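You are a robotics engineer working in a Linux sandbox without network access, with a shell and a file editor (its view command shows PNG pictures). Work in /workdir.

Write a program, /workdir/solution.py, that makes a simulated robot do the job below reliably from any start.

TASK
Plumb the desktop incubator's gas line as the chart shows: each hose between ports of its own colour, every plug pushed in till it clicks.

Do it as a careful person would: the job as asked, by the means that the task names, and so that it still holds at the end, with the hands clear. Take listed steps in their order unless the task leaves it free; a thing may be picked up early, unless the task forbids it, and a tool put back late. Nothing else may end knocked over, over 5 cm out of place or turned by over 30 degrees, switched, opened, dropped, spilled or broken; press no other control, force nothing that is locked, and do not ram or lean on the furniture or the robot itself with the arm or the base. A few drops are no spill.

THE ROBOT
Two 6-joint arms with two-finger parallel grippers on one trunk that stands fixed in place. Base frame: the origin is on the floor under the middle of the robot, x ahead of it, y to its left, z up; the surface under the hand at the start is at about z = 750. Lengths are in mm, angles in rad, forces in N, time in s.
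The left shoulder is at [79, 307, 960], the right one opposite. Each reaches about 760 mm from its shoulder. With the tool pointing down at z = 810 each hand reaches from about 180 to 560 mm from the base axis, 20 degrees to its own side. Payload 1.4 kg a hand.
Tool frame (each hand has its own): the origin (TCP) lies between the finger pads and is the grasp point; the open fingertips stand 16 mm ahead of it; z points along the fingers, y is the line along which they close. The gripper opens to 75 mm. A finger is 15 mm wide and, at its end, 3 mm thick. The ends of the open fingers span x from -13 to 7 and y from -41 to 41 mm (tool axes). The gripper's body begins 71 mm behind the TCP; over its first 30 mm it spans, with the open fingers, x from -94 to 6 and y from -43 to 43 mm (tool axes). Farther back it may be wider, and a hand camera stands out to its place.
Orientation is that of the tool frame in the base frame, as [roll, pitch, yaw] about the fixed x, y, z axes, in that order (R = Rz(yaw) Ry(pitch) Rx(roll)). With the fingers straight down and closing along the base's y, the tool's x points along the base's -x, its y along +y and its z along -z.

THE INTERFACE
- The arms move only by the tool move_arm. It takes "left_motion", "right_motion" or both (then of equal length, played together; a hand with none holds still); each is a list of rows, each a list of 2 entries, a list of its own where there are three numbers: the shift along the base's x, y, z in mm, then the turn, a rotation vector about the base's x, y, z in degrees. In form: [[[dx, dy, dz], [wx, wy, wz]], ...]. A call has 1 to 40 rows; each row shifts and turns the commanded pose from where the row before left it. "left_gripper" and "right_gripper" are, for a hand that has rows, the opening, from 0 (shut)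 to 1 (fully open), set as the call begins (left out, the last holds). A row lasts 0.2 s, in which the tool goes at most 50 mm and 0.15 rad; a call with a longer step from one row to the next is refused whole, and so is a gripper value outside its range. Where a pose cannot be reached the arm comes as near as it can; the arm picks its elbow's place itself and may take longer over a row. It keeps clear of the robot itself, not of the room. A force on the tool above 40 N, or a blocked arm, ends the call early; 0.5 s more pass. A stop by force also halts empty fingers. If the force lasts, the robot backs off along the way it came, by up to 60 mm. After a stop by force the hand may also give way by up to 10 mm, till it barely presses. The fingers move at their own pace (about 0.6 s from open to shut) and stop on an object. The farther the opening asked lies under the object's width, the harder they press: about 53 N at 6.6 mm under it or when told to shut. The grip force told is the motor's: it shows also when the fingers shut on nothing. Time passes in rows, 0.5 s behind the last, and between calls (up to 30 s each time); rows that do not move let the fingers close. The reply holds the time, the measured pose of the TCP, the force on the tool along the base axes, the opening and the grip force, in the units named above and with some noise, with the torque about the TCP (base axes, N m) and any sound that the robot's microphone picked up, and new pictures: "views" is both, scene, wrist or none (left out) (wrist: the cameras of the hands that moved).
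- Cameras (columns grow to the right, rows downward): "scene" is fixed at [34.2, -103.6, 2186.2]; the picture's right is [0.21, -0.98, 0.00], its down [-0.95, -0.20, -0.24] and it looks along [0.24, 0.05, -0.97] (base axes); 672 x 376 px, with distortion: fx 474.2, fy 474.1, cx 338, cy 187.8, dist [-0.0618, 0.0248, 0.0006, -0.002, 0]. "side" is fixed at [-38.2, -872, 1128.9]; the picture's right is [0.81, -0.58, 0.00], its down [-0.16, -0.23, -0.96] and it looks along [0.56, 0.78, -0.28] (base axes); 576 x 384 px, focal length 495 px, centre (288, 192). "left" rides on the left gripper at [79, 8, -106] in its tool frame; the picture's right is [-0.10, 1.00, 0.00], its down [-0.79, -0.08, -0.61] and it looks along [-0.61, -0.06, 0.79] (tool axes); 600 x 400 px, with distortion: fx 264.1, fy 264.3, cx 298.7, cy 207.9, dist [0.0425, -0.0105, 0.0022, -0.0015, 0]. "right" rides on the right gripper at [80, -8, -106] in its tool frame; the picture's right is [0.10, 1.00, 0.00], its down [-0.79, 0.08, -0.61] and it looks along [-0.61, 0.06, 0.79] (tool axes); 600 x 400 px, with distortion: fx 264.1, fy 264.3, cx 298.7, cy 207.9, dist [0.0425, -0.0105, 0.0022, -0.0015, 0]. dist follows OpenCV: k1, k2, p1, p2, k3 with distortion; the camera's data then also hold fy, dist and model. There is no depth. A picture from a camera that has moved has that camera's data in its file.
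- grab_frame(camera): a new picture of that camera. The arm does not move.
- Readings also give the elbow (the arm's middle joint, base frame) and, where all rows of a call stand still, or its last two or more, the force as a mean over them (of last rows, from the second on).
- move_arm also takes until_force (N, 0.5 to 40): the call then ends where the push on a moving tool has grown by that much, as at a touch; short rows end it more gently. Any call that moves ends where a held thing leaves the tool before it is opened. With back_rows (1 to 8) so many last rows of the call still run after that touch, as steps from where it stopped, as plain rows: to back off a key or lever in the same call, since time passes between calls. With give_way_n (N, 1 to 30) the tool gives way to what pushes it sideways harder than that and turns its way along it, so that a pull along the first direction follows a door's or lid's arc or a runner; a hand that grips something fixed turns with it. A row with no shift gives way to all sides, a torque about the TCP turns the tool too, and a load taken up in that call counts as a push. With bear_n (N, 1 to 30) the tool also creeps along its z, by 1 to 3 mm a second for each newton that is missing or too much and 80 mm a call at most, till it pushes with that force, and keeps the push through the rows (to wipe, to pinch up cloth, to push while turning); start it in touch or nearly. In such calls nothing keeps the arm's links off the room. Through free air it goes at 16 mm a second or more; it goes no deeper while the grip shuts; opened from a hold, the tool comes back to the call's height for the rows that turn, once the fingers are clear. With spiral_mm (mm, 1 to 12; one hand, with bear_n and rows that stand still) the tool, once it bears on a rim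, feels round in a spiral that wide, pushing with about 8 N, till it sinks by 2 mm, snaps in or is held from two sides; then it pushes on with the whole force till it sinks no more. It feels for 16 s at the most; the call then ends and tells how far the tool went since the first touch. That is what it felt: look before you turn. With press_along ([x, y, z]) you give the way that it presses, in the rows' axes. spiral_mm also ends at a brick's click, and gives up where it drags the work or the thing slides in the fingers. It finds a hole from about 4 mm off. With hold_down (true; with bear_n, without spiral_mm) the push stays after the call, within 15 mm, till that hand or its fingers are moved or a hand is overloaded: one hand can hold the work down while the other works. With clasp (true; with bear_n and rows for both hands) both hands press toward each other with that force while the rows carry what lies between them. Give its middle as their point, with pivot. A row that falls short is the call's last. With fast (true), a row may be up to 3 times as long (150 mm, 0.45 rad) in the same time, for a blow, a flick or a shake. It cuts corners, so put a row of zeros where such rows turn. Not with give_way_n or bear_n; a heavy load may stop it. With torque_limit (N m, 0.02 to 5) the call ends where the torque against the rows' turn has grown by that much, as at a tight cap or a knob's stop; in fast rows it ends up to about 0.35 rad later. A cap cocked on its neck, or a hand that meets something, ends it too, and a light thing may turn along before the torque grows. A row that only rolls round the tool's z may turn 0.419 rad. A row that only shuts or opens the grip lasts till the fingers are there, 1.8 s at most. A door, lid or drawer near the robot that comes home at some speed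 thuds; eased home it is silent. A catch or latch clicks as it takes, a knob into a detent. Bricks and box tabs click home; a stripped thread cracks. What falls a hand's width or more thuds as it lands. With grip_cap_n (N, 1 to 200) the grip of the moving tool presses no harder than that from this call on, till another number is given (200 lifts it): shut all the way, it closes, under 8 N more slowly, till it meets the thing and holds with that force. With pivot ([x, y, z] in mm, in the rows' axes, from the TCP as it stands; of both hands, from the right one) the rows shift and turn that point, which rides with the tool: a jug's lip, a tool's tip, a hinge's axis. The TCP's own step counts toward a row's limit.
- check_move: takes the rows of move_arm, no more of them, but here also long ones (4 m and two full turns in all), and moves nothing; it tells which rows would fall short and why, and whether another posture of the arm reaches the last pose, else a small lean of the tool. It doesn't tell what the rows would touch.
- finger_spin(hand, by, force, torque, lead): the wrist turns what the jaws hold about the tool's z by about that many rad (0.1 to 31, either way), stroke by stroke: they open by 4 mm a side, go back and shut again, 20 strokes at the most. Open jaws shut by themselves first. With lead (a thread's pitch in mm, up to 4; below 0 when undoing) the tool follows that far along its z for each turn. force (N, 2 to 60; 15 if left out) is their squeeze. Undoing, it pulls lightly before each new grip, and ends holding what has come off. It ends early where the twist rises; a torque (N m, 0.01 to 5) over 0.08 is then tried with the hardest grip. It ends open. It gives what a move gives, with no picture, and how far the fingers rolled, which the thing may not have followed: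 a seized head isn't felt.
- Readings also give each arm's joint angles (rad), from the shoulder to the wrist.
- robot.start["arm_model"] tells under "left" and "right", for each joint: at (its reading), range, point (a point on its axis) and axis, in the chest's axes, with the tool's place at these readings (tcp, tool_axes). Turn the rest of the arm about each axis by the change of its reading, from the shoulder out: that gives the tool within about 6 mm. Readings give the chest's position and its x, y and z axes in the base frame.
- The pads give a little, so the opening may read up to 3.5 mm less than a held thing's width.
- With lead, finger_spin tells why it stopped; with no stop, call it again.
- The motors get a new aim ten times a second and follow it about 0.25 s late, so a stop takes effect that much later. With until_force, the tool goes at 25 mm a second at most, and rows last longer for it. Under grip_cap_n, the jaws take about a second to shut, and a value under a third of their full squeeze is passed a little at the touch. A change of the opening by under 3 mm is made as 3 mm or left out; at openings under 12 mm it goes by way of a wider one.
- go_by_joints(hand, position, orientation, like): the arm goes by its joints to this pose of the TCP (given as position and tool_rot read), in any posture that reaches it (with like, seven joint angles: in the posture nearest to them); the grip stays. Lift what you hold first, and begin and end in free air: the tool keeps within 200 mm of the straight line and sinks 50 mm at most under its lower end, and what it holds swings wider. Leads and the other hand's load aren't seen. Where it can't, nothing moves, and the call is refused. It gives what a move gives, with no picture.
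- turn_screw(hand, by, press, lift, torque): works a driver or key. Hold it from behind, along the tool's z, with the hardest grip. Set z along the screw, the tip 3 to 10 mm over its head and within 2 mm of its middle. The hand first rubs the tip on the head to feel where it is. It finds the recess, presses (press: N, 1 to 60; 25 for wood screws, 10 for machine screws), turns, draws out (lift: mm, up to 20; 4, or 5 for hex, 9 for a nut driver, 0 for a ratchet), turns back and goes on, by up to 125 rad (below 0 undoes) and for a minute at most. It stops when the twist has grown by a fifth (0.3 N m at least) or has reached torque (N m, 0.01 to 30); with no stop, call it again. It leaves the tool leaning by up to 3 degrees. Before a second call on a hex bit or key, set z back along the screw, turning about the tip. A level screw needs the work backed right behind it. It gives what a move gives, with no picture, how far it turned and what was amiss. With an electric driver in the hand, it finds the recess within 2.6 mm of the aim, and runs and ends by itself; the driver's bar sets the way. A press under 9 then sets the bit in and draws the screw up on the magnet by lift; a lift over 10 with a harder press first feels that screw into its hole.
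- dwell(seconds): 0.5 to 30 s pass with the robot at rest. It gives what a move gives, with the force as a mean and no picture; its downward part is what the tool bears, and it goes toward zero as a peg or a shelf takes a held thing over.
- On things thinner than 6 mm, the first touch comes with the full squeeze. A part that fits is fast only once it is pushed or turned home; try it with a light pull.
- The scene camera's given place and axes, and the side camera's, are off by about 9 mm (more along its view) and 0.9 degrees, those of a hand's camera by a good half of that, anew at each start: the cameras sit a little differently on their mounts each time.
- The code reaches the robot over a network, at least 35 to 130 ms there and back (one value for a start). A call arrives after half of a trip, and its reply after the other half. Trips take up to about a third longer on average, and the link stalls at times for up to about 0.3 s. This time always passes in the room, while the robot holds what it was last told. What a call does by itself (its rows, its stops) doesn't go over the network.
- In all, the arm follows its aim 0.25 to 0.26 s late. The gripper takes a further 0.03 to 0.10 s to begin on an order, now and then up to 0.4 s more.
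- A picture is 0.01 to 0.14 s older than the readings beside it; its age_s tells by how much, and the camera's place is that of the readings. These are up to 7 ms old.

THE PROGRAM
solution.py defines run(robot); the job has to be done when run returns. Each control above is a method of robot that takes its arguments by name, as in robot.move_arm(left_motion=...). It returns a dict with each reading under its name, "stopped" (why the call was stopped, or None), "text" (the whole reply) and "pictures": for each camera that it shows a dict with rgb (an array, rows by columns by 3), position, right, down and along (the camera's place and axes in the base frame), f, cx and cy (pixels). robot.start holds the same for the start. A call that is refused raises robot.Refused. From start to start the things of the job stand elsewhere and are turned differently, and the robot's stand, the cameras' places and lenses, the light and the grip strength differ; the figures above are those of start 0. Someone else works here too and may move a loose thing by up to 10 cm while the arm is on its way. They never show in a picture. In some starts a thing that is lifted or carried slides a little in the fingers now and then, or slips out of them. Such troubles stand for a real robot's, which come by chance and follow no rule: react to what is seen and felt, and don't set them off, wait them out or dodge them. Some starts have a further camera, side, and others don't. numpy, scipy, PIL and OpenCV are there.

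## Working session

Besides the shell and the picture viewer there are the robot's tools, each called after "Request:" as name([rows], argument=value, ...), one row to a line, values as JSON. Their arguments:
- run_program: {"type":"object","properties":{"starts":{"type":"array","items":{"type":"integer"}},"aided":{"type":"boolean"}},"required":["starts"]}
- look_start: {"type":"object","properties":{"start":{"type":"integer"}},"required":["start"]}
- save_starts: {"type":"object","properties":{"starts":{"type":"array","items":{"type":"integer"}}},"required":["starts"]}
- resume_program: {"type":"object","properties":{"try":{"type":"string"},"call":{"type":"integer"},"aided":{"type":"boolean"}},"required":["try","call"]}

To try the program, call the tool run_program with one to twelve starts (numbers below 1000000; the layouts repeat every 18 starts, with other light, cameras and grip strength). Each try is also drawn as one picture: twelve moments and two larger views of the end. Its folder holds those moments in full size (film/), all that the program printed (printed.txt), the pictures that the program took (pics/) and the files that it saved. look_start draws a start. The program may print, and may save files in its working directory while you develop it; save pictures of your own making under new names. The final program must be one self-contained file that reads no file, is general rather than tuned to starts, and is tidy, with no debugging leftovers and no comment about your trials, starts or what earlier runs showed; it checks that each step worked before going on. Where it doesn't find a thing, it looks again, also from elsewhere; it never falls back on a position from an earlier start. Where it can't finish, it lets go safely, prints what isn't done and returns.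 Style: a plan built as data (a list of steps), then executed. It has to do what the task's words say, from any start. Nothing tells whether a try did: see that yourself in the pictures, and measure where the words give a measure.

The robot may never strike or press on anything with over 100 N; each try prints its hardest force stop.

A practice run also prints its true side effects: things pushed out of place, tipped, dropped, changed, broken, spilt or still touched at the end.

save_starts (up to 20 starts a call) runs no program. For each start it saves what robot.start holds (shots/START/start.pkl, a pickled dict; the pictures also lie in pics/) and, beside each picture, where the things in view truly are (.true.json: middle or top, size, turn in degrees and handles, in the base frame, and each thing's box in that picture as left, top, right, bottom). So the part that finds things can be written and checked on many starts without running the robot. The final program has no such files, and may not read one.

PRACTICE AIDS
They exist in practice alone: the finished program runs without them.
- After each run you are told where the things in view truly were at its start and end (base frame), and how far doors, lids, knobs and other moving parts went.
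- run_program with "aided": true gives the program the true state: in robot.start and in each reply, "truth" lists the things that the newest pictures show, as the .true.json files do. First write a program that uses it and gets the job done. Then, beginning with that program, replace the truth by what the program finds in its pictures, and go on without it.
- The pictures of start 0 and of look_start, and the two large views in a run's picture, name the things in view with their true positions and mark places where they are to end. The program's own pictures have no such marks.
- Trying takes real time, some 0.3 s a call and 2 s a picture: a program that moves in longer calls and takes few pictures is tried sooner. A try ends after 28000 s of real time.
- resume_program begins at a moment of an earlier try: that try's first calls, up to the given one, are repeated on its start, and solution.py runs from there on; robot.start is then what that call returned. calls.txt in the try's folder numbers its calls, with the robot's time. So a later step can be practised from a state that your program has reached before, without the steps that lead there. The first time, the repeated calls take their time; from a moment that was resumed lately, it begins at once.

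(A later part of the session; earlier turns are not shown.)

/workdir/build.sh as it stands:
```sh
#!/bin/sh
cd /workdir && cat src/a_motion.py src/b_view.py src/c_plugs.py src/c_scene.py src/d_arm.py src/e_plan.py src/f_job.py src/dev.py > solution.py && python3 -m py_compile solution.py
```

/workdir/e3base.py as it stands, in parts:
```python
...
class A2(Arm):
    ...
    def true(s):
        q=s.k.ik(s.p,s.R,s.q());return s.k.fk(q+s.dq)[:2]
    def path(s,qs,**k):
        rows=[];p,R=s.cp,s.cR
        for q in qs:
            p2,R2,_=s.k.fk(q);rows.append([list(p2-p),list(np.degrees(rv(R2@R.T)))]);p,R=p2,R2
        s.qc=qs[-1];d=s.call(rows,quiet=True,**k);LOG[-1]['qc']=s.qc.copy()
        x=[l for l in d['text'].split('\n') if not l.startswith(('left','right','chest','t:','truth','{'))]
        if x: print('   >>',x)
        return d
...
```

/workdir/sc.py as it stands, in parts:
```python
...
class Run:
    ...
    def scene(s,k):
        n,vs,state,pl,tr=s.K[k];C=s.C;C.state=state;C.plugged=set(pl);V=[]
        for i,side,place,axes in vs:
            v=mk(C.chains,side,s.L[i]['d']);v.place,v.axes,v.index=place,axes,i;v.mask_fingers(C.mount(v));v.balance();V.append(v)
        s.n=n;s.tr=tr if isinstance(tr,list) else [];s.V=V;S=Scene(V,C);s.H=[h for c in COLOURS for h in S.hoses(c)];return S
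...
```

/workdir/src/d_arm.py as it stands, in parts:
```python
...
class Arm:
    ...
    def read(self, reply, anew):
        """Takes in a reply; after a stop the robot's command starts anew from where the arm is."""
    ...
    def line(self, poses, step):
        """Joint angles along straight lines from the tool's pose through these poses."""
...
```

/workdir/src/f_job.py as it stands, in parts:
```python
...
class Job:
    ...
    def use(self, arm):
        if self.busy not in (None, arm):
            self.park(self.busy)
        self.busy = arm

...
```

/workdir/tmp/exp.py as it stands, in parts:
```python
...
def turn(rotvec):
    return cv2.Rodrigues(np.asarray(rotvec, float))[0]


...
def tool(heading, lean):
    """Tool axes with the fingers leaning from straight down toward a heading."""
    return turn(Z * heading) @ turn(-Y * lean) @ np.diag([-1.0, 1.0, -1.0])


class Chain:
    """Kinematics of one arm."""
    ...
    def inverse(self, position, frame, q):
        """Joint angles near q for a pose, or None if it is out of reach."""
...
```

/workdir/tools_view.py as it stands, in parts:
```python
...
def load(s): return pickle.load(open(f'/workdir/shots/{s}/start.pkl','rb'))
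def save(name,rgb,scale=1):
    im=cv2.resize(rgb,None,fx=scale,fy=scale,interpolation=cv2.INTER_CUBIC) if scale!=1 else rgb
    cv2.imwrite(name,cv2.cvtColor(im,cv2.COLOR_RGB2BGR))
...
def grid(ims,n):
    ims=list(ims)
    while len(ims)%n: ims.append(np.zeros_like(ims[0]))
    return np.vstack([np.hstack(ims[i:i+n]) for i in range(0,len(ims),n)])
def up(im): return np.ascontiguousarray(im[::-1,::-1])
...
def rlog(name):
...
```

```bash
cd /workdir && cat e15.py && cat nn.py sc.py dry.py ov.py && python3 - <<'E'
import pickle
b=pickle.load(open('runs/021_start0/body.pkl','rb'))
print(len(b))
for e in b[:6]: print(e)
E
```

```text
def _run(robot):
    job = Job(robot); rng = np.random.default_rng(0); out = []
    for arm in job.arms.values(): job.park(arm)
    for n in range(420):
        arm = job.arms['left' if n % 3 else 'right']
        y, z, heading, lean = arm.sign * rng.uniform(-90, 560), rng.choice([765, 800, 838, 900, 965]), rng.uniform(-1.7, 1.7), rng.choice([0, .28, .56, .56, .8])
        frame = tool(heading, lean); p, f = arm.command; rows = []; poses = []
        for x in np.r_[np.arange(480, 110, -10)]:
            goal = np.array([x, y, z], float)
            rows.append([(goal - p).round(1).tolist(), np.degrees(rotvec(frame @ f.T)).round(2).tolist()]); p, f = goal, frame
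        try: d = robot._r.check_move(**{arm.side + '_motion': rows}); t = d['text']
        except robot.Refused as e: t = 'REFUSED ' + str(e)
        out.append((arm.side, y, z, heading, lean, t))
    _pickle.dump(out, open('body.pkl', 'wb'))
import sys,re
# compact notes: one line per take
r=sys.argv[1];out=[];cur=''
for l in open(f'runs/{r}/notes.txt'):
    m=re.match(r'\[(\d+)\] +(.*)',l.rstrip())
    if not m: continue
    n,t=m.groups();t=re.sub(r' +',' ',t).replace('[ ','[').replace('humidifier ','h').replace('splitter ','s').replace('incubator ','i').replace('filter ','f').replace("'",'')
    if t.startswith(('hoses','order','costs')):
        if '-v' in sys.argv: out+=[cur,f'   {t}'];cur=''
    elif t.startswith('TAKE'): out.append(cur);cur=f'[{n}] '+re.sub(r' t [\d.]+| lean 32| gap 31.0','',t[5:])
    elif t.startswith('push'): cur+=' P'+t.split()[1]+('*' if 'snap' in t else '')
    elif t.startswith('land'): cur+=' l'+(re.sub(r'\.\d*','',t[t.index('['):]) if '-l' in sys.argv else '')
    elif t.startswith('down'): cur+=' d'+re.sub(r'\.\d*','',t[5:])
    elif t.startswith('pre'): cur+=' pre'+t.split()[-1]
    elif t.startswith('stand'): cur+=' L'+t.split()[-2]+('?'+t.split()[-1])*(float(t.split()[-1])<1.5)
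    elif t.startswith('gap'): cur+=' g'+t[4:]
    else: cur+=' '+t.replace('Failed','')[:70]
import textwrap
O=[o for o in out+[cur] if o]
if "-s" in sys.argv: O=[re.sub(r" d\[[^]]*\]| g1[45]\.\d| l(?= )| pre(0.9\d*|1.0)| L3[0-3]|\.\d(?=[] ])|\.(?=[] ])","",o).replace("left","L").replace("right","R").replace("SEAT ",">").replace("  "," ") for o in O]
O=[re.sub(r"( SHORT row \d+ \(row \d+: the arm would meet the robots body; short by \d+ ?m?)+"," BODY",o).replace("FAILED ","X").replace("something is in the fingers way","in way").replace("the fingers do not hold what they should","hold").replace("the hose holds the hand back","held back") for o in O]
print("\n".join(O))
# rebuild the scans of a run; draw top views
import sys,time
from tools_view import *
src=open('solution.py').read();exec(src[:src.index('_view = Arm.view')])
def mk(chains,n,d):
    q=chains[n].inverse(np.array(d[n+'_position']),Rotation.from_euler('xyz',d[n+'_tool_rot']).as_matrix(),np.array(d[n+'_joint angles'])[JOINTS]);return View(d,n,q)
class FR:
    def __init__(s,st): s.start=st
def show(st): return [(a,(g.arm.side,g.spot[:2].round().tolist(),round(np.degrees(g.heading)),g.link,round(np.degrees(g.lean)),g.gap,bool(g.flip)) if isinstance(g,Grasp) else g,*r) for a,g,*r in st]
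class Run:
    def __init__(s,name):
        s.L=rlog(name);s.K=pickle.load(open(f'runs/{name}/keep.pkl','rb'));s.job=Job(FR(s.L[0]['d']));s.C=s.job.calibration
    def scene(s,k):
        n,vs,state,pl,tr=s.K[k];C=s.C;C.state=state;C.plugged=set(pl);V=[]
        for i,side,place,axes in vs:
            v=mk(C.chains,side,s.L[i]['d']);v.place,v.axes,v.index=place,axes,i;v.mask_fingers(C.mount(v));v.balance();V.append(v)
        s.n=n;s.tr=tr if isinstance(tr,list) else [];s.V=V;S=Scene(V,C);s.H=[h for c in COLOURS for h in S.hoses(c)];return S
    def planner(s): return Planner(s.H,s.C,s.job.arms,s.tr)
RGB={'black':(0,0,0),'yellow':(220,180,0),'blue':(30,80,255),'green':(0,160,40)}
def top(S,H=(),sc=1.5,ylim=(-620,620),extra=()):
    im=np.full((250,700,3),255.)
    for c in COLOURS:
        ch=S.charts[c];a=np.where(np.abs(ch-.5)<.01,.04,ch)[...,None];im=im*(1-a)+a*np.array(RGB[c])
    im=cv2.resize(im.astype(np.uint8),None,fx=sc,fy=sc);px=lambda p:(int(((p[1]+700)/2+.5)*sc),int(((p[0]-120)/2+.5)*sc))
    for h in H:
        for z in h.nodes[2:-2]: cv2.circle(im,px([z.real,z.imag]),1,(255,0,0),-1)
        for p in h.plugs:
            if p.port is None: col=(255,0,0) if p.score>0 else (255,0,255);cv2.circle(im,px(p.place),int(5*sc),col,1);cv2.line(im,px(p.place),px(p.place+27*along(p.heading)),col,1)
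    for h in extra: cv2.polylines(im,[np.array([px([z.real,z.imag]) for z in h.nodes])],False,(0,200,220),1,cv2.LINE_AA)
    for k in range(14): cv2.circle(im,px(S.calibration.port(k)),4,RGB[PORT_COLOURS[k]],-1 if k in S.calibration.plugged else 1)
    return up(im[int(25*sc):int(228*sc),int((ylim[0]+700)/2*sc):int((ylim[1]+700)/2*sc)])
if __name__=='__main__':
    R=Run(sys.argv[1]);ims=[];plan='-p' in sys.argv
    for k in ([int(a) for a in sys.argv[2:] if a!='-p'] or range(len(R.K))):
        t=time.time();S=R.scene(k);t1=time.time();im=top(S,R.H,sc=1.2);cv2.putText(im,f'{k}:{R.n}',(4,235),0,.6,(255,0,0),2);im[-1]=0;ims.append(im)
        if plan:
            st=R.planner().steps();print(k,S.costs,round(t1-t,1),round(time.time()-t1,1),show(st));print('\n'.join(NOTES));NOTES.clear()
    save('tmp/a.png',grid(ims,2))
# kinematic stand-in robot: checks row limits, joint limits and exceptions in the motion code
exec(open('sc.py').read().split("if __name__")[0])
class Fake:
    class Refused(Exception): pass
    def __init__(s,st): s.start=st;s.d=dict(st,stopped=None,text='');s.ch={n:Chain(st,n) for n in('left','right')};s.n=0;s.rows=0;s.worst=9
    def go_by_joints(s,**k): return dict(s.d)
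    def move_arm(s,**k):
        s.n+=1;f=3 if k.get('fast') else 1;s.d['heard']='snap' if f>1 else None
        for n in ('left','right'):
            assert len(k.get(n+'_motion',[]))<=40
            if n+'_gripper' in k: s.d[n+'_finger_gap']=max(GAP[0]*(s.d[n+'_position'][2]<800),75*k[n+'_gripper'])
            for a,b in k.get(n+'_motion',[]):
                assert np.linalg.norm(a)<50*f and np.linalg.norm(np.radians(b))<.15*f;s.rows+=1
                s.d[n+'_position']=np.add(s.d[n+'_position'],a);R=Rotation.from_rotvec(b,degrees=True)*Rotation.from_euler('xyz',s.d[n+'_tool_rot']);s.d[n+'_tool_rot']=R.as_euler('xyz')
                q=np.array(s.d[n+'_joint angles']);w=s.ch[n].inverse(s.d[n+'_position'],R.as_matrix(),q[JOINTS]);q[JOINTS]=w;s.d[n+'_joint angles']=q
                m=min((w-s.ch[n].limits[:,0]).min(),(s.ch[n].limits[:,1]-w).min())
                if m<0: print('limit',n,f,w.round(2).tolist())
        return dict(s.d)
GAP=[15]
R=Run(sys.argv[1] if len(sys.argv)>1 else '015_start7');F=Fake(R.L[0]['d']);job=Job(F);R.job=job;R.C=C=job.calibration
Arm.look=lambda self,learn=False:R.V[0];fit0=fit_plug
def land(self,point,goal,frame,way,press,old=Arm.land):
    old(self,point,goal,frame,way,press);return goal
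Arm.land=land
for k in [int(a) for a in sys.argv[2:]] or (0,9,18):
    fit_plug=fit0;Scene=globals().get('Scene0',Scene);S=R.scene(k);fit_plug=lambda v,im,c,g:Plug(c,np.r_[g[:2],758],g[2])
    Scene0=Scene;Scene=lambda v,c:S
    for a in job.arms.values(): job.park(a)
    Arm.look=lambda self,learn=False:__import__('copy').copy(R.V[0]);held_plug=lambda v,m,mid,ax:(mid+27*ax,ax,2)
    H=job.scan();st=Planner(H,C,job.arms,job.setbacks).steps();print(show(st));GAP[0]=4 if st[0][1].link else 15
    for a,*g in st: getattr(job,a)(*g)
    job.take(st[0][1]);job.carry(np.array([450,st[0][1].spot[1],800]),st[0][1].frame);job.recover()
print('calls',F.n,'rows',F.rows,[n for n in NOTES if 'STUCK' in n or 'LOST' in n])
from tools_view import *
def pic(L,i):
    p=L[i]['d']['pictures'];im=up(next(iter(p.values()))['rgb']).copy();cv2.putText(im,str(i),(4,20),0,.7,(255,0,0),2);return im
def isov(l):
    d=l['d'];return l['call']!='start' and d.get('pictures') and any(abs(d.get(n+'_position',[0,0,0])[2]-975)<20 for n in d['pictures'])
if __name__=='__main__':
    L=rlog(sys.argv[1])
    I=[int(a) for a in sys.argv[2:]] or [i for i,l in enumerate(L) if i>15 and isov(l)]
    ims=[pic(L,i) for i in I]
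    if len(sys.argv)==2: ims=[cv2.resize(im[110:390,40:560],None,fx=.85,fy=.85,interpolation=cv2.INTER_AREA) for im in ims];[cv2.putText(im,str(i),(4,20),0,.7,(255,0,0),2) for im,i in zip(ims,I)]
    save('tmp/a.png',grid(ims,3 if len(ims)>4 else 2))
420
('right', -324.0250967589453, np.int64(838), -1.560690018616938, np.float64(0.28), "right hand would fall short: row 28, 29, 30, 31, 32, 33, 34, 35, 36, 37 (row 28: the arm would meet the robot's body; short by 6.0 mm and 0.0 rad; no clear posture reaches the last pose from here)")
('left', -79.2570369064561, np.int64(765), 1.4033689627442538, np.float64(0.8), 'left hand would fall short: row 1, 2, 3, 4, 5, 6, 7, 8, 9, 10, 11, 12, 13, 14, 15, 16, 17, 18, 19, 20, 21, 22, 23, 24, 25, 26, 27, 28, 29, 30, 31, 32, 33, 34, 35, 36, 37 (row 1: joint 4 at its end (1 is at the shoulder); short by 129.0 mm and 0.332 rad; no clear posture reaches the last pose from here)')
('left', 304.3132542486669, np.int64(965), 0.1483249709824377, np.float64(0.56), "left hand would fall short: row 26, 27, 28, 29, 30, 31, 32, 33, 34, 35, 36, 37 (row 26: the arm would meet the robot's body; short by 11.0 mm and 0.0 rad; no clear posture reaches the last pose from here)")
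('right', -517.7970754620493, np.int64(800), -1.6906890994214965, np.float64(0.8), "right hand would fall short: row 33, 34, 35, 36, 37 (row 33: the arm would meet the robot's body; short by 8.0 mm and 0.0 rad; no clear posture reaches the last pose from here; it does with the tool turned by [0.052, 0.367, -0.384] rad about the base axes)")
('left', 467.3127797819201, np.int64(838), 0.7808285178618097, np.float64(0.0), "left hand would fall short: row 36, 37 (row 36: the arm would meet the robot's body; short by 8.0 mm and 0.0 rad; no clear posture reaches the last pose from here)")
('left', 24.176153391663362, np.int64(765), 0.1409681488469119, np.float64(0.8), "left hand would fall short: row 18, 19, 20, 21, 22, 23, 24, 25, 26, 27, 28, 29, 30, 31, 32, 33, 34, 35, 36, 37 (row 18: the arm would meet the robot's body; short by 13.0 mm and 0.0 rad; no clear posture reaches the last pose from here)")
```

```bash
cd /workdir && ./build.sh && cat > body.py <<'E'
exec(open('sc.py').read().split("if __name__")[0])
import re,collections
L=rlog('021_start0');st=L[0]['d'];ch={n:Chain(st,n) for n in('left','right')}
B=pickle.load(open('runs/021_start0/body.pkl','rb'))
def pts(c,q):
    rot,shift,P=np.eye(3),np.zeros(3),[]
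    for axis,point,angle in zip(c.axes,c.points,q-c.rest):
        P.append(rot@point+shift);step=turn(axis*angle);shift,rot=shift+rot@(point-step@point),rot@step
    return np.array(P)
D=[];why=collections.Counter()
for side,y,z,h,lean,t in B:
    m=re.search(r'\(row (\d+): ([^;]*); short by ([\d.]+)',t)
    if not m: why['ok']+=1;D.append((side,y,z,h,lean,38,'ok',0));continue
    why[m[2]]+=1;D.append((side,y,z,h,lean,int(m[1]),m[2],float(m[3])))
if __name__=='__main__':
    print(why);print(ch['left'].points,ch['left'].tcp,ch['left'].limits)
    import matplotlib;matplotlib.use('Agg');import matplotlib.pyplot as plt
    f,ax=plt.subplots(2,3,figsize=(15,10))
    for side,y,z,h,lean,row,w,sh in D:
        if 'body' in w and row>1:
            c=ch[side];s=1 if side=='left' else -1
            p=np.array([490-10*row+5,y,z]);q=c.inverse(p,tool(h,lean),c.rest)
            if q is None: continue
            P=pts(c,q)
            for a,k in zip(ax[0],(3,4,5)): a.scatter(P[k][0],s*P[k][1],c=[P[k][2]],vmin=850,vmax=1200,s=14);a.set_title(f'joint {k}');a.set_aspect('equal');a.grid(True)
            ax[1,0].scatter(q[2],s*q[0],c=[q[3]],vmin=0,vmax=1.6,s=14)
            ax[1,1].scatter(q[1],q[2],c=[q[3]],vmin=0,vmax=1.6,s=14)
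            ax[1,2].scatter(np.hypot(P[3][0]-c.points[0][0],P[3][1]-c.points[0][1]),P[3][2],c=[s*P[3][1]],s=14)
    plt.tight_layout();plt.savefig('tmp/a.png',dpi=80)
E
python3 body.py
```

```text
Counter({"the arm would meet the robot's body": 235, 'joint 4 at its end (1 is at the shoulder)': 75, 'joint 6 at its end (1 is at the shoulder)': 49, 'ok': 46, "the arm can't take that pose from this posture": 10, 'joint 4, 6 at its end (1 is at the shoulder)': 5})
[[  59.9  300.   919.1]
 [  78.6  307.1  960. ]
 [ 108.4  318.4 1222.1]
 [ 343.7  407.6 1240.1]
 [ 379.5  421.2 1165.4]
 [ 342.   407.1 1130.8]] [ 295.8  406.1 1000.5] [[-2.6  3. ]
 [-1.5  2.1]
 [ 0.   3.1]
 [-1.5  1.5]
 [ 0.   3.1]
 [-2.1  2.1]]Traceback (most recent call last):
  File "/workdir/body.py", line 17, in <module>
    import matplotlib;matplotlib.use('Agg');import matplotlib.pyplot as plt
    ^^^^^^^^^^^^^^^^^
ModuleNotFoundError: No module named 'matplotlib'
```

```bash
cd /workdir && sed -i '/import matplotlib/,$d' body.py && cat > b2.py <<'E'
exec(open('body.py').read().split("if __name__")[0])
R=[]
for side,y,z,h,lean,row,w,sh in D:
    if 'body' in w and row>1:
        c=ch[side];s=1 if side=='left' else -1
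        p=np.array([490-10*row+min(sh,10),y,z]);F=tool(h,lean);q=c.inverse(p,F,c.rest)
        if q is None: continue
        P=pts(c,q)*[1,s,1];R.append((s*y,p[0],z,np.degrees(s*h),np.degrees(lean),*P[2],*P[3],*P[4],*P[5],*np.degrees(q*[s,1,1,1,1,s])))
R=np.array(sorted(R));np.set_printoptions(precision=0,linewidth=200,suppress=True,threshold=100000)
print(len(R));print(R[::4].astype(int))
E
python3 b2.py
```

```text
Traceback (most recent call last):
  File "/workdir/b2.py", line 1, in <module>
    exec(open('body.py').read().split("if __name__")[0])
    ~~~~^^^^^^^^^^^^^^^^^^^^^^^^^^^^^^^^^^^^^^^^^^^^^^^^
  File "<string>", line 1
    exec(open('sc.py').read().split("
                                    ^
SyntaxError: unterminated string literal (detected at line 1)
```

```bash
cd /workdir && sed -i '/^if __name__/,$d' body.py && sed -i '1s/.*/exec(open("body.py").read())/' b2.py && python3 b2.py
```

```text
235
[[ -88  300  800  -32   45  128  158 1185  203    2 1003  237  -68  973  246  -55  922   64   31  118  -11  112   23]
 [ -60  320  765    4   45  143  121 1155  220  -44  982  247 -100  925  256  -64  887   64   42  105   12  132   61]
 [ -41  219  838  -60   32   94  223 1216  177   38 1065  207  -27 1023  202  -13  972   65   14  126    7   93    4]
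 [ -12  303  765  -24   32  146  171 1187  236   37  994  275  -20  947  273    0  899  -56   30  123   -1  106  -27]
 [   3  300  765   32   32  157  140 1164  257  -25 1003  277  -57  928  272  -14  899   58   39  104   37  122   91]
 [  22  304  765   35   45  150  126 1156  236  -37  985  249  -63  907  252  -14  887   62   41  104   41  135  100]
 [  28  286  800   44   32  145  160 1181  254  -15 1037  270  -40  958  262    6  934  -58   32  105   49  121 -104]
 [  37  298  800  -33   45  112  231 1215  192  126 1000  241   63  974  245   71  922  -52   14  147  -26  103  -13]
 [  65  290  765   24   16  160  195 1192  281   69 1010  313   35  940  295   68  903  -46   28  121   24  105  -69]
 [  76  235  800  -93    0  127  195 1202  231   32 1040  253    0  966  231   32  931   57   23  120   36   90  -36]
 [  90  317  800    8   32  126  229 1212  249  100 1034  292   55  977  285   85  934   46   16  131   11  115   50]
 [ 104  307  838  -26   45   64  295 1223  189  178 1038  248  124 1013  250  132  960   43   -2  154  -15  101   11]
 [ 122  305  800   29   32  125  233 1213  252  105 1037  288   69  970  277  106  934   45   16  131   22  120   72]
 [ 141  208  838  -42   16   48  312 1221  191  158 1081  231  115 1020  212  137  976   47   -7  145   26   91    4]
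 [ 153  217  838  -55   32   -5  353 1202  158  219 1065  214  173 1022  198  179  972   39  -23  159   12   81  -13]
 [ 161  297  765   36   32  139  231 1209  248  137 1002  285  105  934  271  142  899   40   18  140   13  121   75]
 [ 178  309  838  -24   45   22  318 1216  181  239 1036  253  202 1013  251  204  960  -26  -13  162  -15   91   -1]
 [ 184  235  765  -80   45  116  290 1221  196  276  982  257  265  925  224  247  887    9    8  166  -13   47  -63]
 [ 195  316  800    0   32   89  284 1223  232  211 1028  295  179  983  283  195  934   26    2  151   -3  104   23]
 [ 213  248  965   -4   45  -74  406 1141  122  250 1168  183  201 1138  184  218 1087  -38  -46  144   41  113  -25]
 [ 217  264  900   -7   45  -78  384 1151  132  255 1101  200  214 1074  201  225 1022   31  -43  158   21  106   16]
 [ 221  280  800  -40   32   48  302 1222  205  263 1028  274  246  983  255  242  934   14   -6  160   -3   76  -22]
 [ 225  180  900  -84   45  -70  283 1176  173  314 1121  210  318 1046  174  288 1022    7  -35  151   65   44   92]
 [ 233  219  838  -55   32  -61  322 1181  160  280 1069  225  268 1018  200  259  972  -10  -32  162   26   67   40]
 [ 242  219  765   54    0  115  293 1221  244  278 1005  283  274  931  244  278  896    6    7  154   17   90   61]
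 [ 253  164  965   54   16  -65  360 1170  158  252 1210  197  233 1138  167  258 1103   25  -37  131   82  105   79]
 [ 264  150  965   21   32  -54  445 1126   94  256 1202  126  215 1136  120  252 1099   51  -50  137   83  120   70]
 [ 272  200  838   41    0   22  299 1217  233  301 1078  272  302 1004  233  301  969    0  -12  149   42   90   40]
 [ 276  258  765  -55   45  109  316 1221  187  342  983  243  360  923  221  328  887   18    7  167  -11   46   67]
 [ 278  250  900   -8   16  -16  308 1205  226  281 1143  284  275 1082  256  277 1038    6  -21  139   45   89   -2]
 [ 285  210  900   -5    0   14  304 1215  253  282 1140  293  278 1066  253  282 1030   -5  -14  135   58   90    0]
 [ 295  287  765  -21   16  126  298 1219  264  296 1008  321  295  947  292  292  903    0   10  150    4   84   19]
 [ 296  238  800  -68   32   48  296 1222  214  342 1038  257  354  966  226  326  934  -15   -6  157   25   58  -82]
 [ 301  219  838  -60   32  -20  272 1202  186  342 1075  231  358 1006  203  329  972  -18  -23  157   39   58  -77]
 [ 304  190  900  -74    0  -35  325 1195  201  261 1140  239  251 1066  201  261 1031   15  -26  143   63   90  -59]
 [ 310  233  765   85   45  152  256 1210  248  211  982  259  206  899  227  247  887  -25   18  150   30  132 -118]
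 [ 317  218  800   52    0   78  305 1224  244  352 1040  282  363  966  244  352  931  -15    0  150   29   90   36]
 [ 327  294  765  -11   16  132  308 1218  271  325 1008  328  332  947  300  325  903    6   11  148    4   84   17]
 [ 338  279  900   16   32  -50  284 1188  191  318 1127  263  328 1085  248  329 1034    7  -29  147   30   94   -6]
 [ 347  220  800   41   16   23  289 1217  199  340 1043  254  356  981  224  351  938  -16  -12  159   18   96   24]
 [ 355  217  838   80   16    0  280 1210  206  348 1083  253  363 1015  218  361  976  -18  -18  152   38  104   60]
 [ 359  250  965   39   45 -115  294 1137  134  302 1169  212  304 1137  201  319 1087   -1  -47  144   44  115   28]
 [ 367  227  800   93   45   98  295 1223  246  277 1020  271  274  940  231  304  922    6    4  153   33  134  105]
 [ 370  260  800   58   32   39  296 1220  205  322 1032  269  332  979  243  343  934   -8   -8  160    5  113   44]
 [ 376  180  900   97   32  -60  275 1182  183  324 1138  225  333 1066  184  344 1034  -11  -32  146   63  122   85]
 [ 385  230  765   93   32  104  308 1222  226  332 1003  271  341  932  231  352  899  -11    5  158   10  121   80]
 [ 399  239  900   17   32  -49  229 1177  158  363 1127  218  402 1084  208  389 1034  -32  -34  149   33   81  -13]
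 [ 403  197  765  -23    0  118  328 1220  237  385 1005  272  402  931  237  385  896  -25    9  152   17   90  -49]
 [ 413  130  900  -39    0  -27  228 1187  163  385 1140  194  410 1066  163  385 1031  -39  -30  144   65   90  -79]
 [ 423  237  765  -54   32  121  368 1213  213  471 1002  233  493  924  218  449  899  -48   15  144   26   58 -104]
 [ 436  235  765  -41   32  112  365 1216  197  471 1003  221  500  928  210  457  899  -51   14  147   20   57  -92]
 [ 444  274  800   52   32   72  306 1223  210  385 1028  272  421  984  254  419  934   29   -1  155   -4  101  -19]
 [ 452  230  800  -50   32  101  358 1218  203  500 1037  220  522  958  209  476  934  -54   11  138   39   59 -106]
 [ 456  190  800   -4   16   67  309 1223  178  447 1045  210  487  978  196  456  938   51   -1  150   21   76   54]
 [ 463  230  765  -21   45   99  389 1212  145  492  986  163  531  914  170  486  887  -65   17  150    9   44  -85]
 [ 480  144  965   88   45  -55  169 1138  110  356 1170  161  414 1137  141  416 1087   48  -47  143   44  117  -29]
 [ 484  190  800   14   32   58  295 1222  128  446 1032  156  504  979  158  475  934   64   -5  157    5   65   45]
 [ 491  208  800    6   45   66  318 1224  110  453 1015  131  515  963  145  483  922  -71    0  159   -3   49  -56]
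 [ 526  278  765   50   32  130  371 1211  217  459  992  268  511  950  257  502  899  -45   17  146  -16   92    4]]
```

```bash
cd /workdir && cat > b3.py <<'E'
exec(open("body.py").read())
R=[]
for side,y,z,h,lean,row,w,sh in D:
    if 'body' in w and row>1:
        c=ch[side];s=1 if side=='left' else -1
        p=np.array([490-10*row+min(sh,10),y,z]);F=tool(h,lean);q=c.inverse(p,F,c.rest)
        if q is None: continue
        P=pts(c,q)*[1,s,1];cam=(p+F@[79,8*s,-106])*[1,s,1];R.append((s*y,p[0],z,np.degrees(s*h),np.degrees(lean),*cam,*P[3],*P[5],s))
R=np.array(sorted(R));np.set_printoptions(precision=0,linewidth=200,suppress=True,threshold=100000)
ims=[]
for k,name in((5,'cam'),(8,'j4'),(11,'j6')):
    im=np.full((400,800,3),255,np.uint8)
    for g in range(0,400,50): cv2.line(im,(0,g),(800,g),(220,220,220))
    for g in range(0,800,100): cv2.line(im,(g,0),(g,400),(220,220,220))
    zs=R[:,k+2]
    for r in R:
        col=cv2.applyColorMap(np.uint8([[255*(r[k+2]-zs.min())/np.ptp(zs)]]),cv2.COLORMAP_JET)[0,0].tolist()[::-1]
        cv2.circle(im,(int(r[k+1]+200),int(r[k])),4,col,-1)
    cv2.putText(im,f'{name} z {zs.min():.0f}..{zs.max():.0f}',(5,390),0,.6,(0,0,0),1);ims.append(im)
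save('tmp/a.png',np.vstack(ims))
E
python3 b3.py && echo ok
```

```text
ok
```

View /workdir/tmp/a.png

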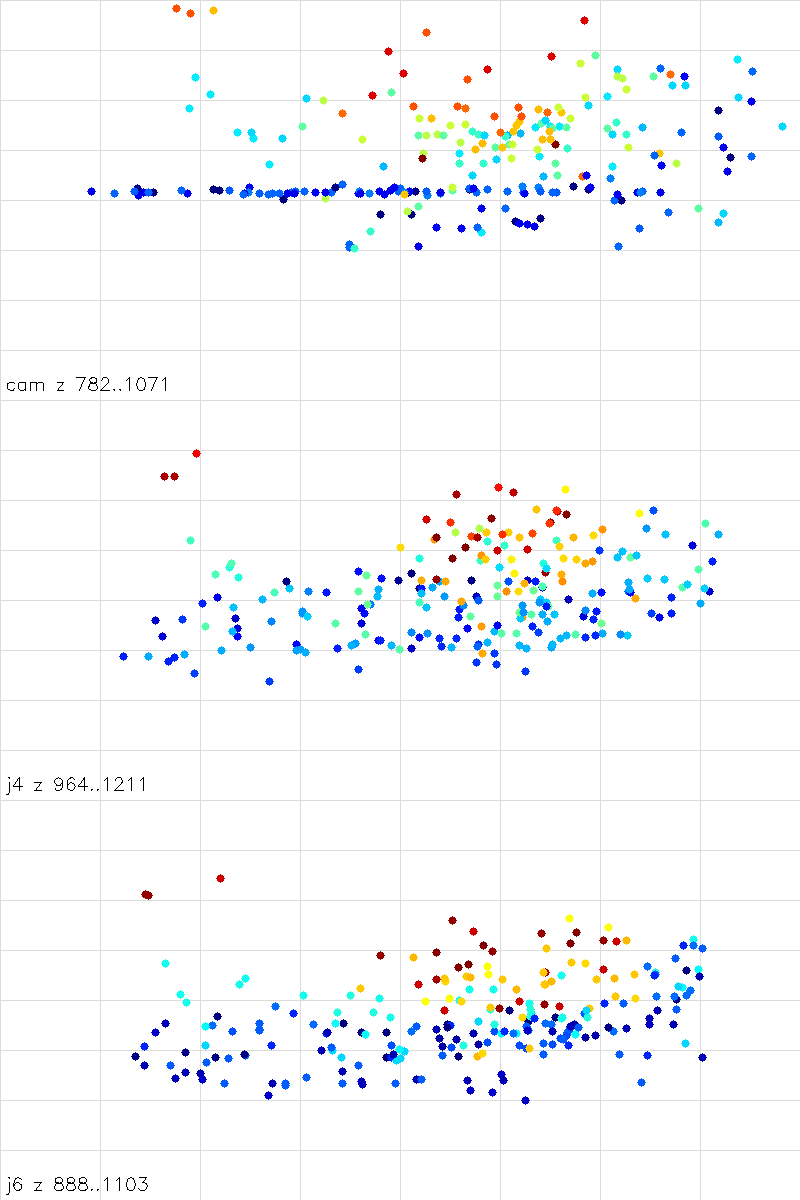

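```bash
cd /workdir && cat > b4.py <<'E'
exec(open("body.py").read())
# feature table for all poses up to the first failing one
T=[]
for n,(side,y,z,h,lean,row,w,sh) in enumerate(D):
    c=ch[side];s=1 if side=='left' else -1;F=tool(h,lean);q=c.rest
    for r in range(1,min(row+4,38)):
        p=np.array([490-10*r,y,z],float);q2=c.inverse(p,F,q)
        if q2 is None: continue
        q=q2
        if r>=row and 'body' not in w: break
        P=pts(c,q)*[1,s,1];G=[(p+F@v)*[1,s,1] for v in([79,8*s,-106],[0,0,0],[-50,0,-90],[0,0,-90])]
        T.append(np.r_[n,r-row,'body' in w,q*[s,1,1,1,1,s],P.ravel(),np.ravel(G),s])
np.save('tmp/bodyT.npy',np.array(T))
E
python3 b4.py && cat > b5.py <<'E'
import numpy as np
np.set_printoptions(precision=0,linewidth=200,suppress=True,threshold=100000)
T=np.load('tmp/bodyT.npy');n,dr,isb=T[:,:3].T;q=T[:,3:9];P=T[:,9:27].reshape(-1,6,3);G=T[:,27:39].reshape(-1,4,3)
def seg(p,a,b):
    t=np.clip(((p-a)*(b-a)).sum(1)/((b-a)**2).sum(1),0,1);return np.linalg.norm(p-a-t[:,None]*(b-a),axis=1)
cam=G[:,0];ok=dr<0;b=(dr==0)&(isb>0)
print('cam z range on the x=190 line',np.percentile(cam[b&(abs(cam[:,0]-186)<7),2],[0,50,90,95,100]),'y',np.percentile(cam[b&(abs(cam[:,0]-186)<7),1],[0,90,100]))
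m=ok&(cam[:,0]<185)&(cam[:,1]<480);print('ok behind the line: lowest z',np.sort(cam[m,2])[:20])
rest=b&~((abs(cam[:,0]-184)<9)&(cam[:,2]<880))
names={'cam':cam,'tcp':G[:,1],'back':G[:,2],'body':G[:,3],'j4':P[:,3],'j5':P[:,4],'j6':P[:,5]}
for k,p in names.items():
    for nm,d in(('upper',seg(p,P[:,1],P[:,2])),('base',seg(p,P[:,0]-[0,0,60],P[:,0]+[0,0,40]))):
        print(k,nm,'min ok',np.sort(d[ok])[[0,3,10]],'boundary',np.percentile(d[rest],[5,25,50,75,95]))
print(rest.sum(),'q3 ok max',np.degrees(q[ok,2].max()))
E
python3 b5.py
```

```text
cam z range on the x=190 line [782. 845. 855. 855. 980.] y [-109.  397.  461.]
ok behind the line: lowest z [817. 817. 817. 848. 848. 848. 848. 848. 848. 848. 848. 848. 848. 848. 848. 848. 848. 848. 848. 855.]
cam upper min ok [47. 54. 61.] boundary [ 55.  77. 129. 207. 274.]
cam base min ok [66. 71. 76.] boundary [ 68.  87. 133. 192. 268.]
tcp upper min ok [60. 71. 84.] boundary [ 86. 162. 206. 248. 336.]
tcp base min ok [ 77.  91. 104.] boundary [104. 152. 183. 217. 321.]
back upper min ok [101. 114. 120.] boundary [112. 146. 181. 204. 298.]
back base min ok [117. 130. 138.] boundary [130. 161. 190. 216. 312.]
body upper min ok [72. 79. 89.] boundary [ 85. 118. 150. 192. 271.]
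body base min ok [ 89.  93. 106.] boundary [103. 134. 158. 188. 288.]
j4 upper min ok [ 99. 109. 118.] boundary [124. 158. 177. 199. 235.]
j4 base min ok [124. 135. 144.] boundary [150. 184. 210. 243. 309.]
j5 upper min ok [139. 150. 159.] boundary [159. 185. 204. 228. 287.]
j5 base min ok [155. 169. 177.] boundary [179. 204. 223. 249. 354.]
j6 upper min ok [ 96. 110. 119.] boundary [119. 147. 167. 188. 270.]
j6 base min ok [112. 126. 137.] boundary [137. 164. 182. 205. 308.]
161 q3 ok max 170.7056082982678
```

```bash
cd /workdir && cat > b6.py <<'E'
exec(open('b5.py').read().split('cam=G')[0])
from scipy.optimize import least_squares
cam=G[:,0];ok=dr<0;b=(dr==0)&(isb>0);first=np.r_[True,n[1:]!=n[:-1]]
tcp=G[:,1];zt=(G[:,1]-G[:,3])/90;xt=(G[:,3]-G[:,2])/50
def box(p,a,w,c):
    d=np.c_[p[:,0]-a,abs(p[:,1])-w,p[:,2]-c];return np.linalg.norm(np.maximum(d,0),axis=1)+np.minimum(d.max(1),0)
def parts(v,m):
    a,w,c,ru,rb=v[:5];S=v[5:].reshape(-1,3);out=[]
    for x,z,r in S:
        p=(tcp+x*xt+z*zt)[m];out+=[box(p,a,w,c)-r,seg(p,P[m,1],P[m,2])-r-ru,seg(p,P[m,0]-[0,0,60],P[m,0]+[0,0,40])-r-rb]
    return np.array(out)
def clear(v,m): return parts(v,m).min(0)
last=(dr==-1)&np.isin(n,n[b]);bb=b&~first;near=ok&((dr>-6)|(isb==0))
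def res(v): return np.r_[np.maximum(0,clear(v,bb)),np.minimum(0,clear(v,near)),0.02*(v-v0)]
best=None;rng=np.random.default_rng(0)
for k in range(12):
    v0=np.array([150,420,860,40,40, 79,-106,35, -40,-90,55, 0,0,40, 0,-140,45.]);v0=v0+rng.normal(0,10*bool(k),len(v0))
    r=least_squares(res,v0,loss='soft_l1',f_scale=3,max_nfev=80)
    if best is None or r.cost<best.cost: best=r
v=best.x;print(best.cost,v);c=clear(v,bb);print('boundary clear',np.percentile(c,[0,5,50,90,95,99,100]));print('ok',np.percentile(clear(v,near),[0,1,5]))
print(np.bincount(parts(v,bb).argmin(0),minlength=12).reshape(-1,3))
i=np.nonzero(bb)[0][np.argsort(-c)[:12]]
for k in i: print(tcp[k],np.degrees(np.arctan2(-xt[k,1],-xt[k,0])).round(),np.degrees(np.arccos(-zt[k,2])).round(),cam[k],np.degrees(q[k]),clear(v,[k]))
E
python3 b6.py
```

```text
1586.3063318362877 [ 150.  413.  855.   31.   38.   83. -120.   31.  -48.  -67.   84.  -33.  -23.   70.  -17. -156.   56.]
boundary clear [-22. -15.  -3.   5.   6.  55.  80.]
ok [-19.  -2.   6.]
[[77 32 10]
 [57 15  0]
 [34  9  0]
 [ 0  1  0]]
[130.  34. 965.] 13.0 46.0 [  0.  13. 982.] [ 93.   8. 104.  83. 134. 112.] [80.]
[120. -64. 965.] -22.0 32.0 [   9.  -10. 1013.] [-88.  12.  96.  58. 119. -62.] [77.]
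[120. -62. 965.] -15.0 32.0 [   3.  -23. 1013.] [ 88.  14.  93.  63. 121.  71.] [77.]
[260. 217. 900.] -8.0 46.0 [131. 243. 917.] [ 32. -45. 159.  23. 107.  17.] [13.]
[210. 223. 800.] -45.0 0.0 [160. 284. 906.] [ 31.   4. 146.  30.  90. -14.] [10.]
[140. 480. 965.] 88.0 46.0 [127. 349. 982.] [ 50. -48. 144.  45. 116. -29.] [9.]
[240. 213. 965.] -5.0 46.0 [110. 232. 982.] [-41. -48. 144.  44. 115. -27.] [9.]
[210. 143. 900.] -35.0 32.0 [113. 219. 948.] [ 50. -31. 148.  32.  98.  13.] [8.]
[130. 467. 838.] 45.0 0.0 [ 68. 417. 944.] [-63.  -1. 140.  41.  90. -18.] [8.]
[270. 219. 765.] 53.0 32.0 [189. 126. 813.] [ 34.  13. 149.  16. 122.  86.] [7.]
[230. 307. 900.] 31.0 32.0 [120. 250. 948.] [  9. -42. 151.  44. 110.  35.] [7.]
[270. 445. 800.] 52.0 32.0 [188. 352. 848.] [ 30.  -2. 157.  -5. 101. -19.] [6.]
```

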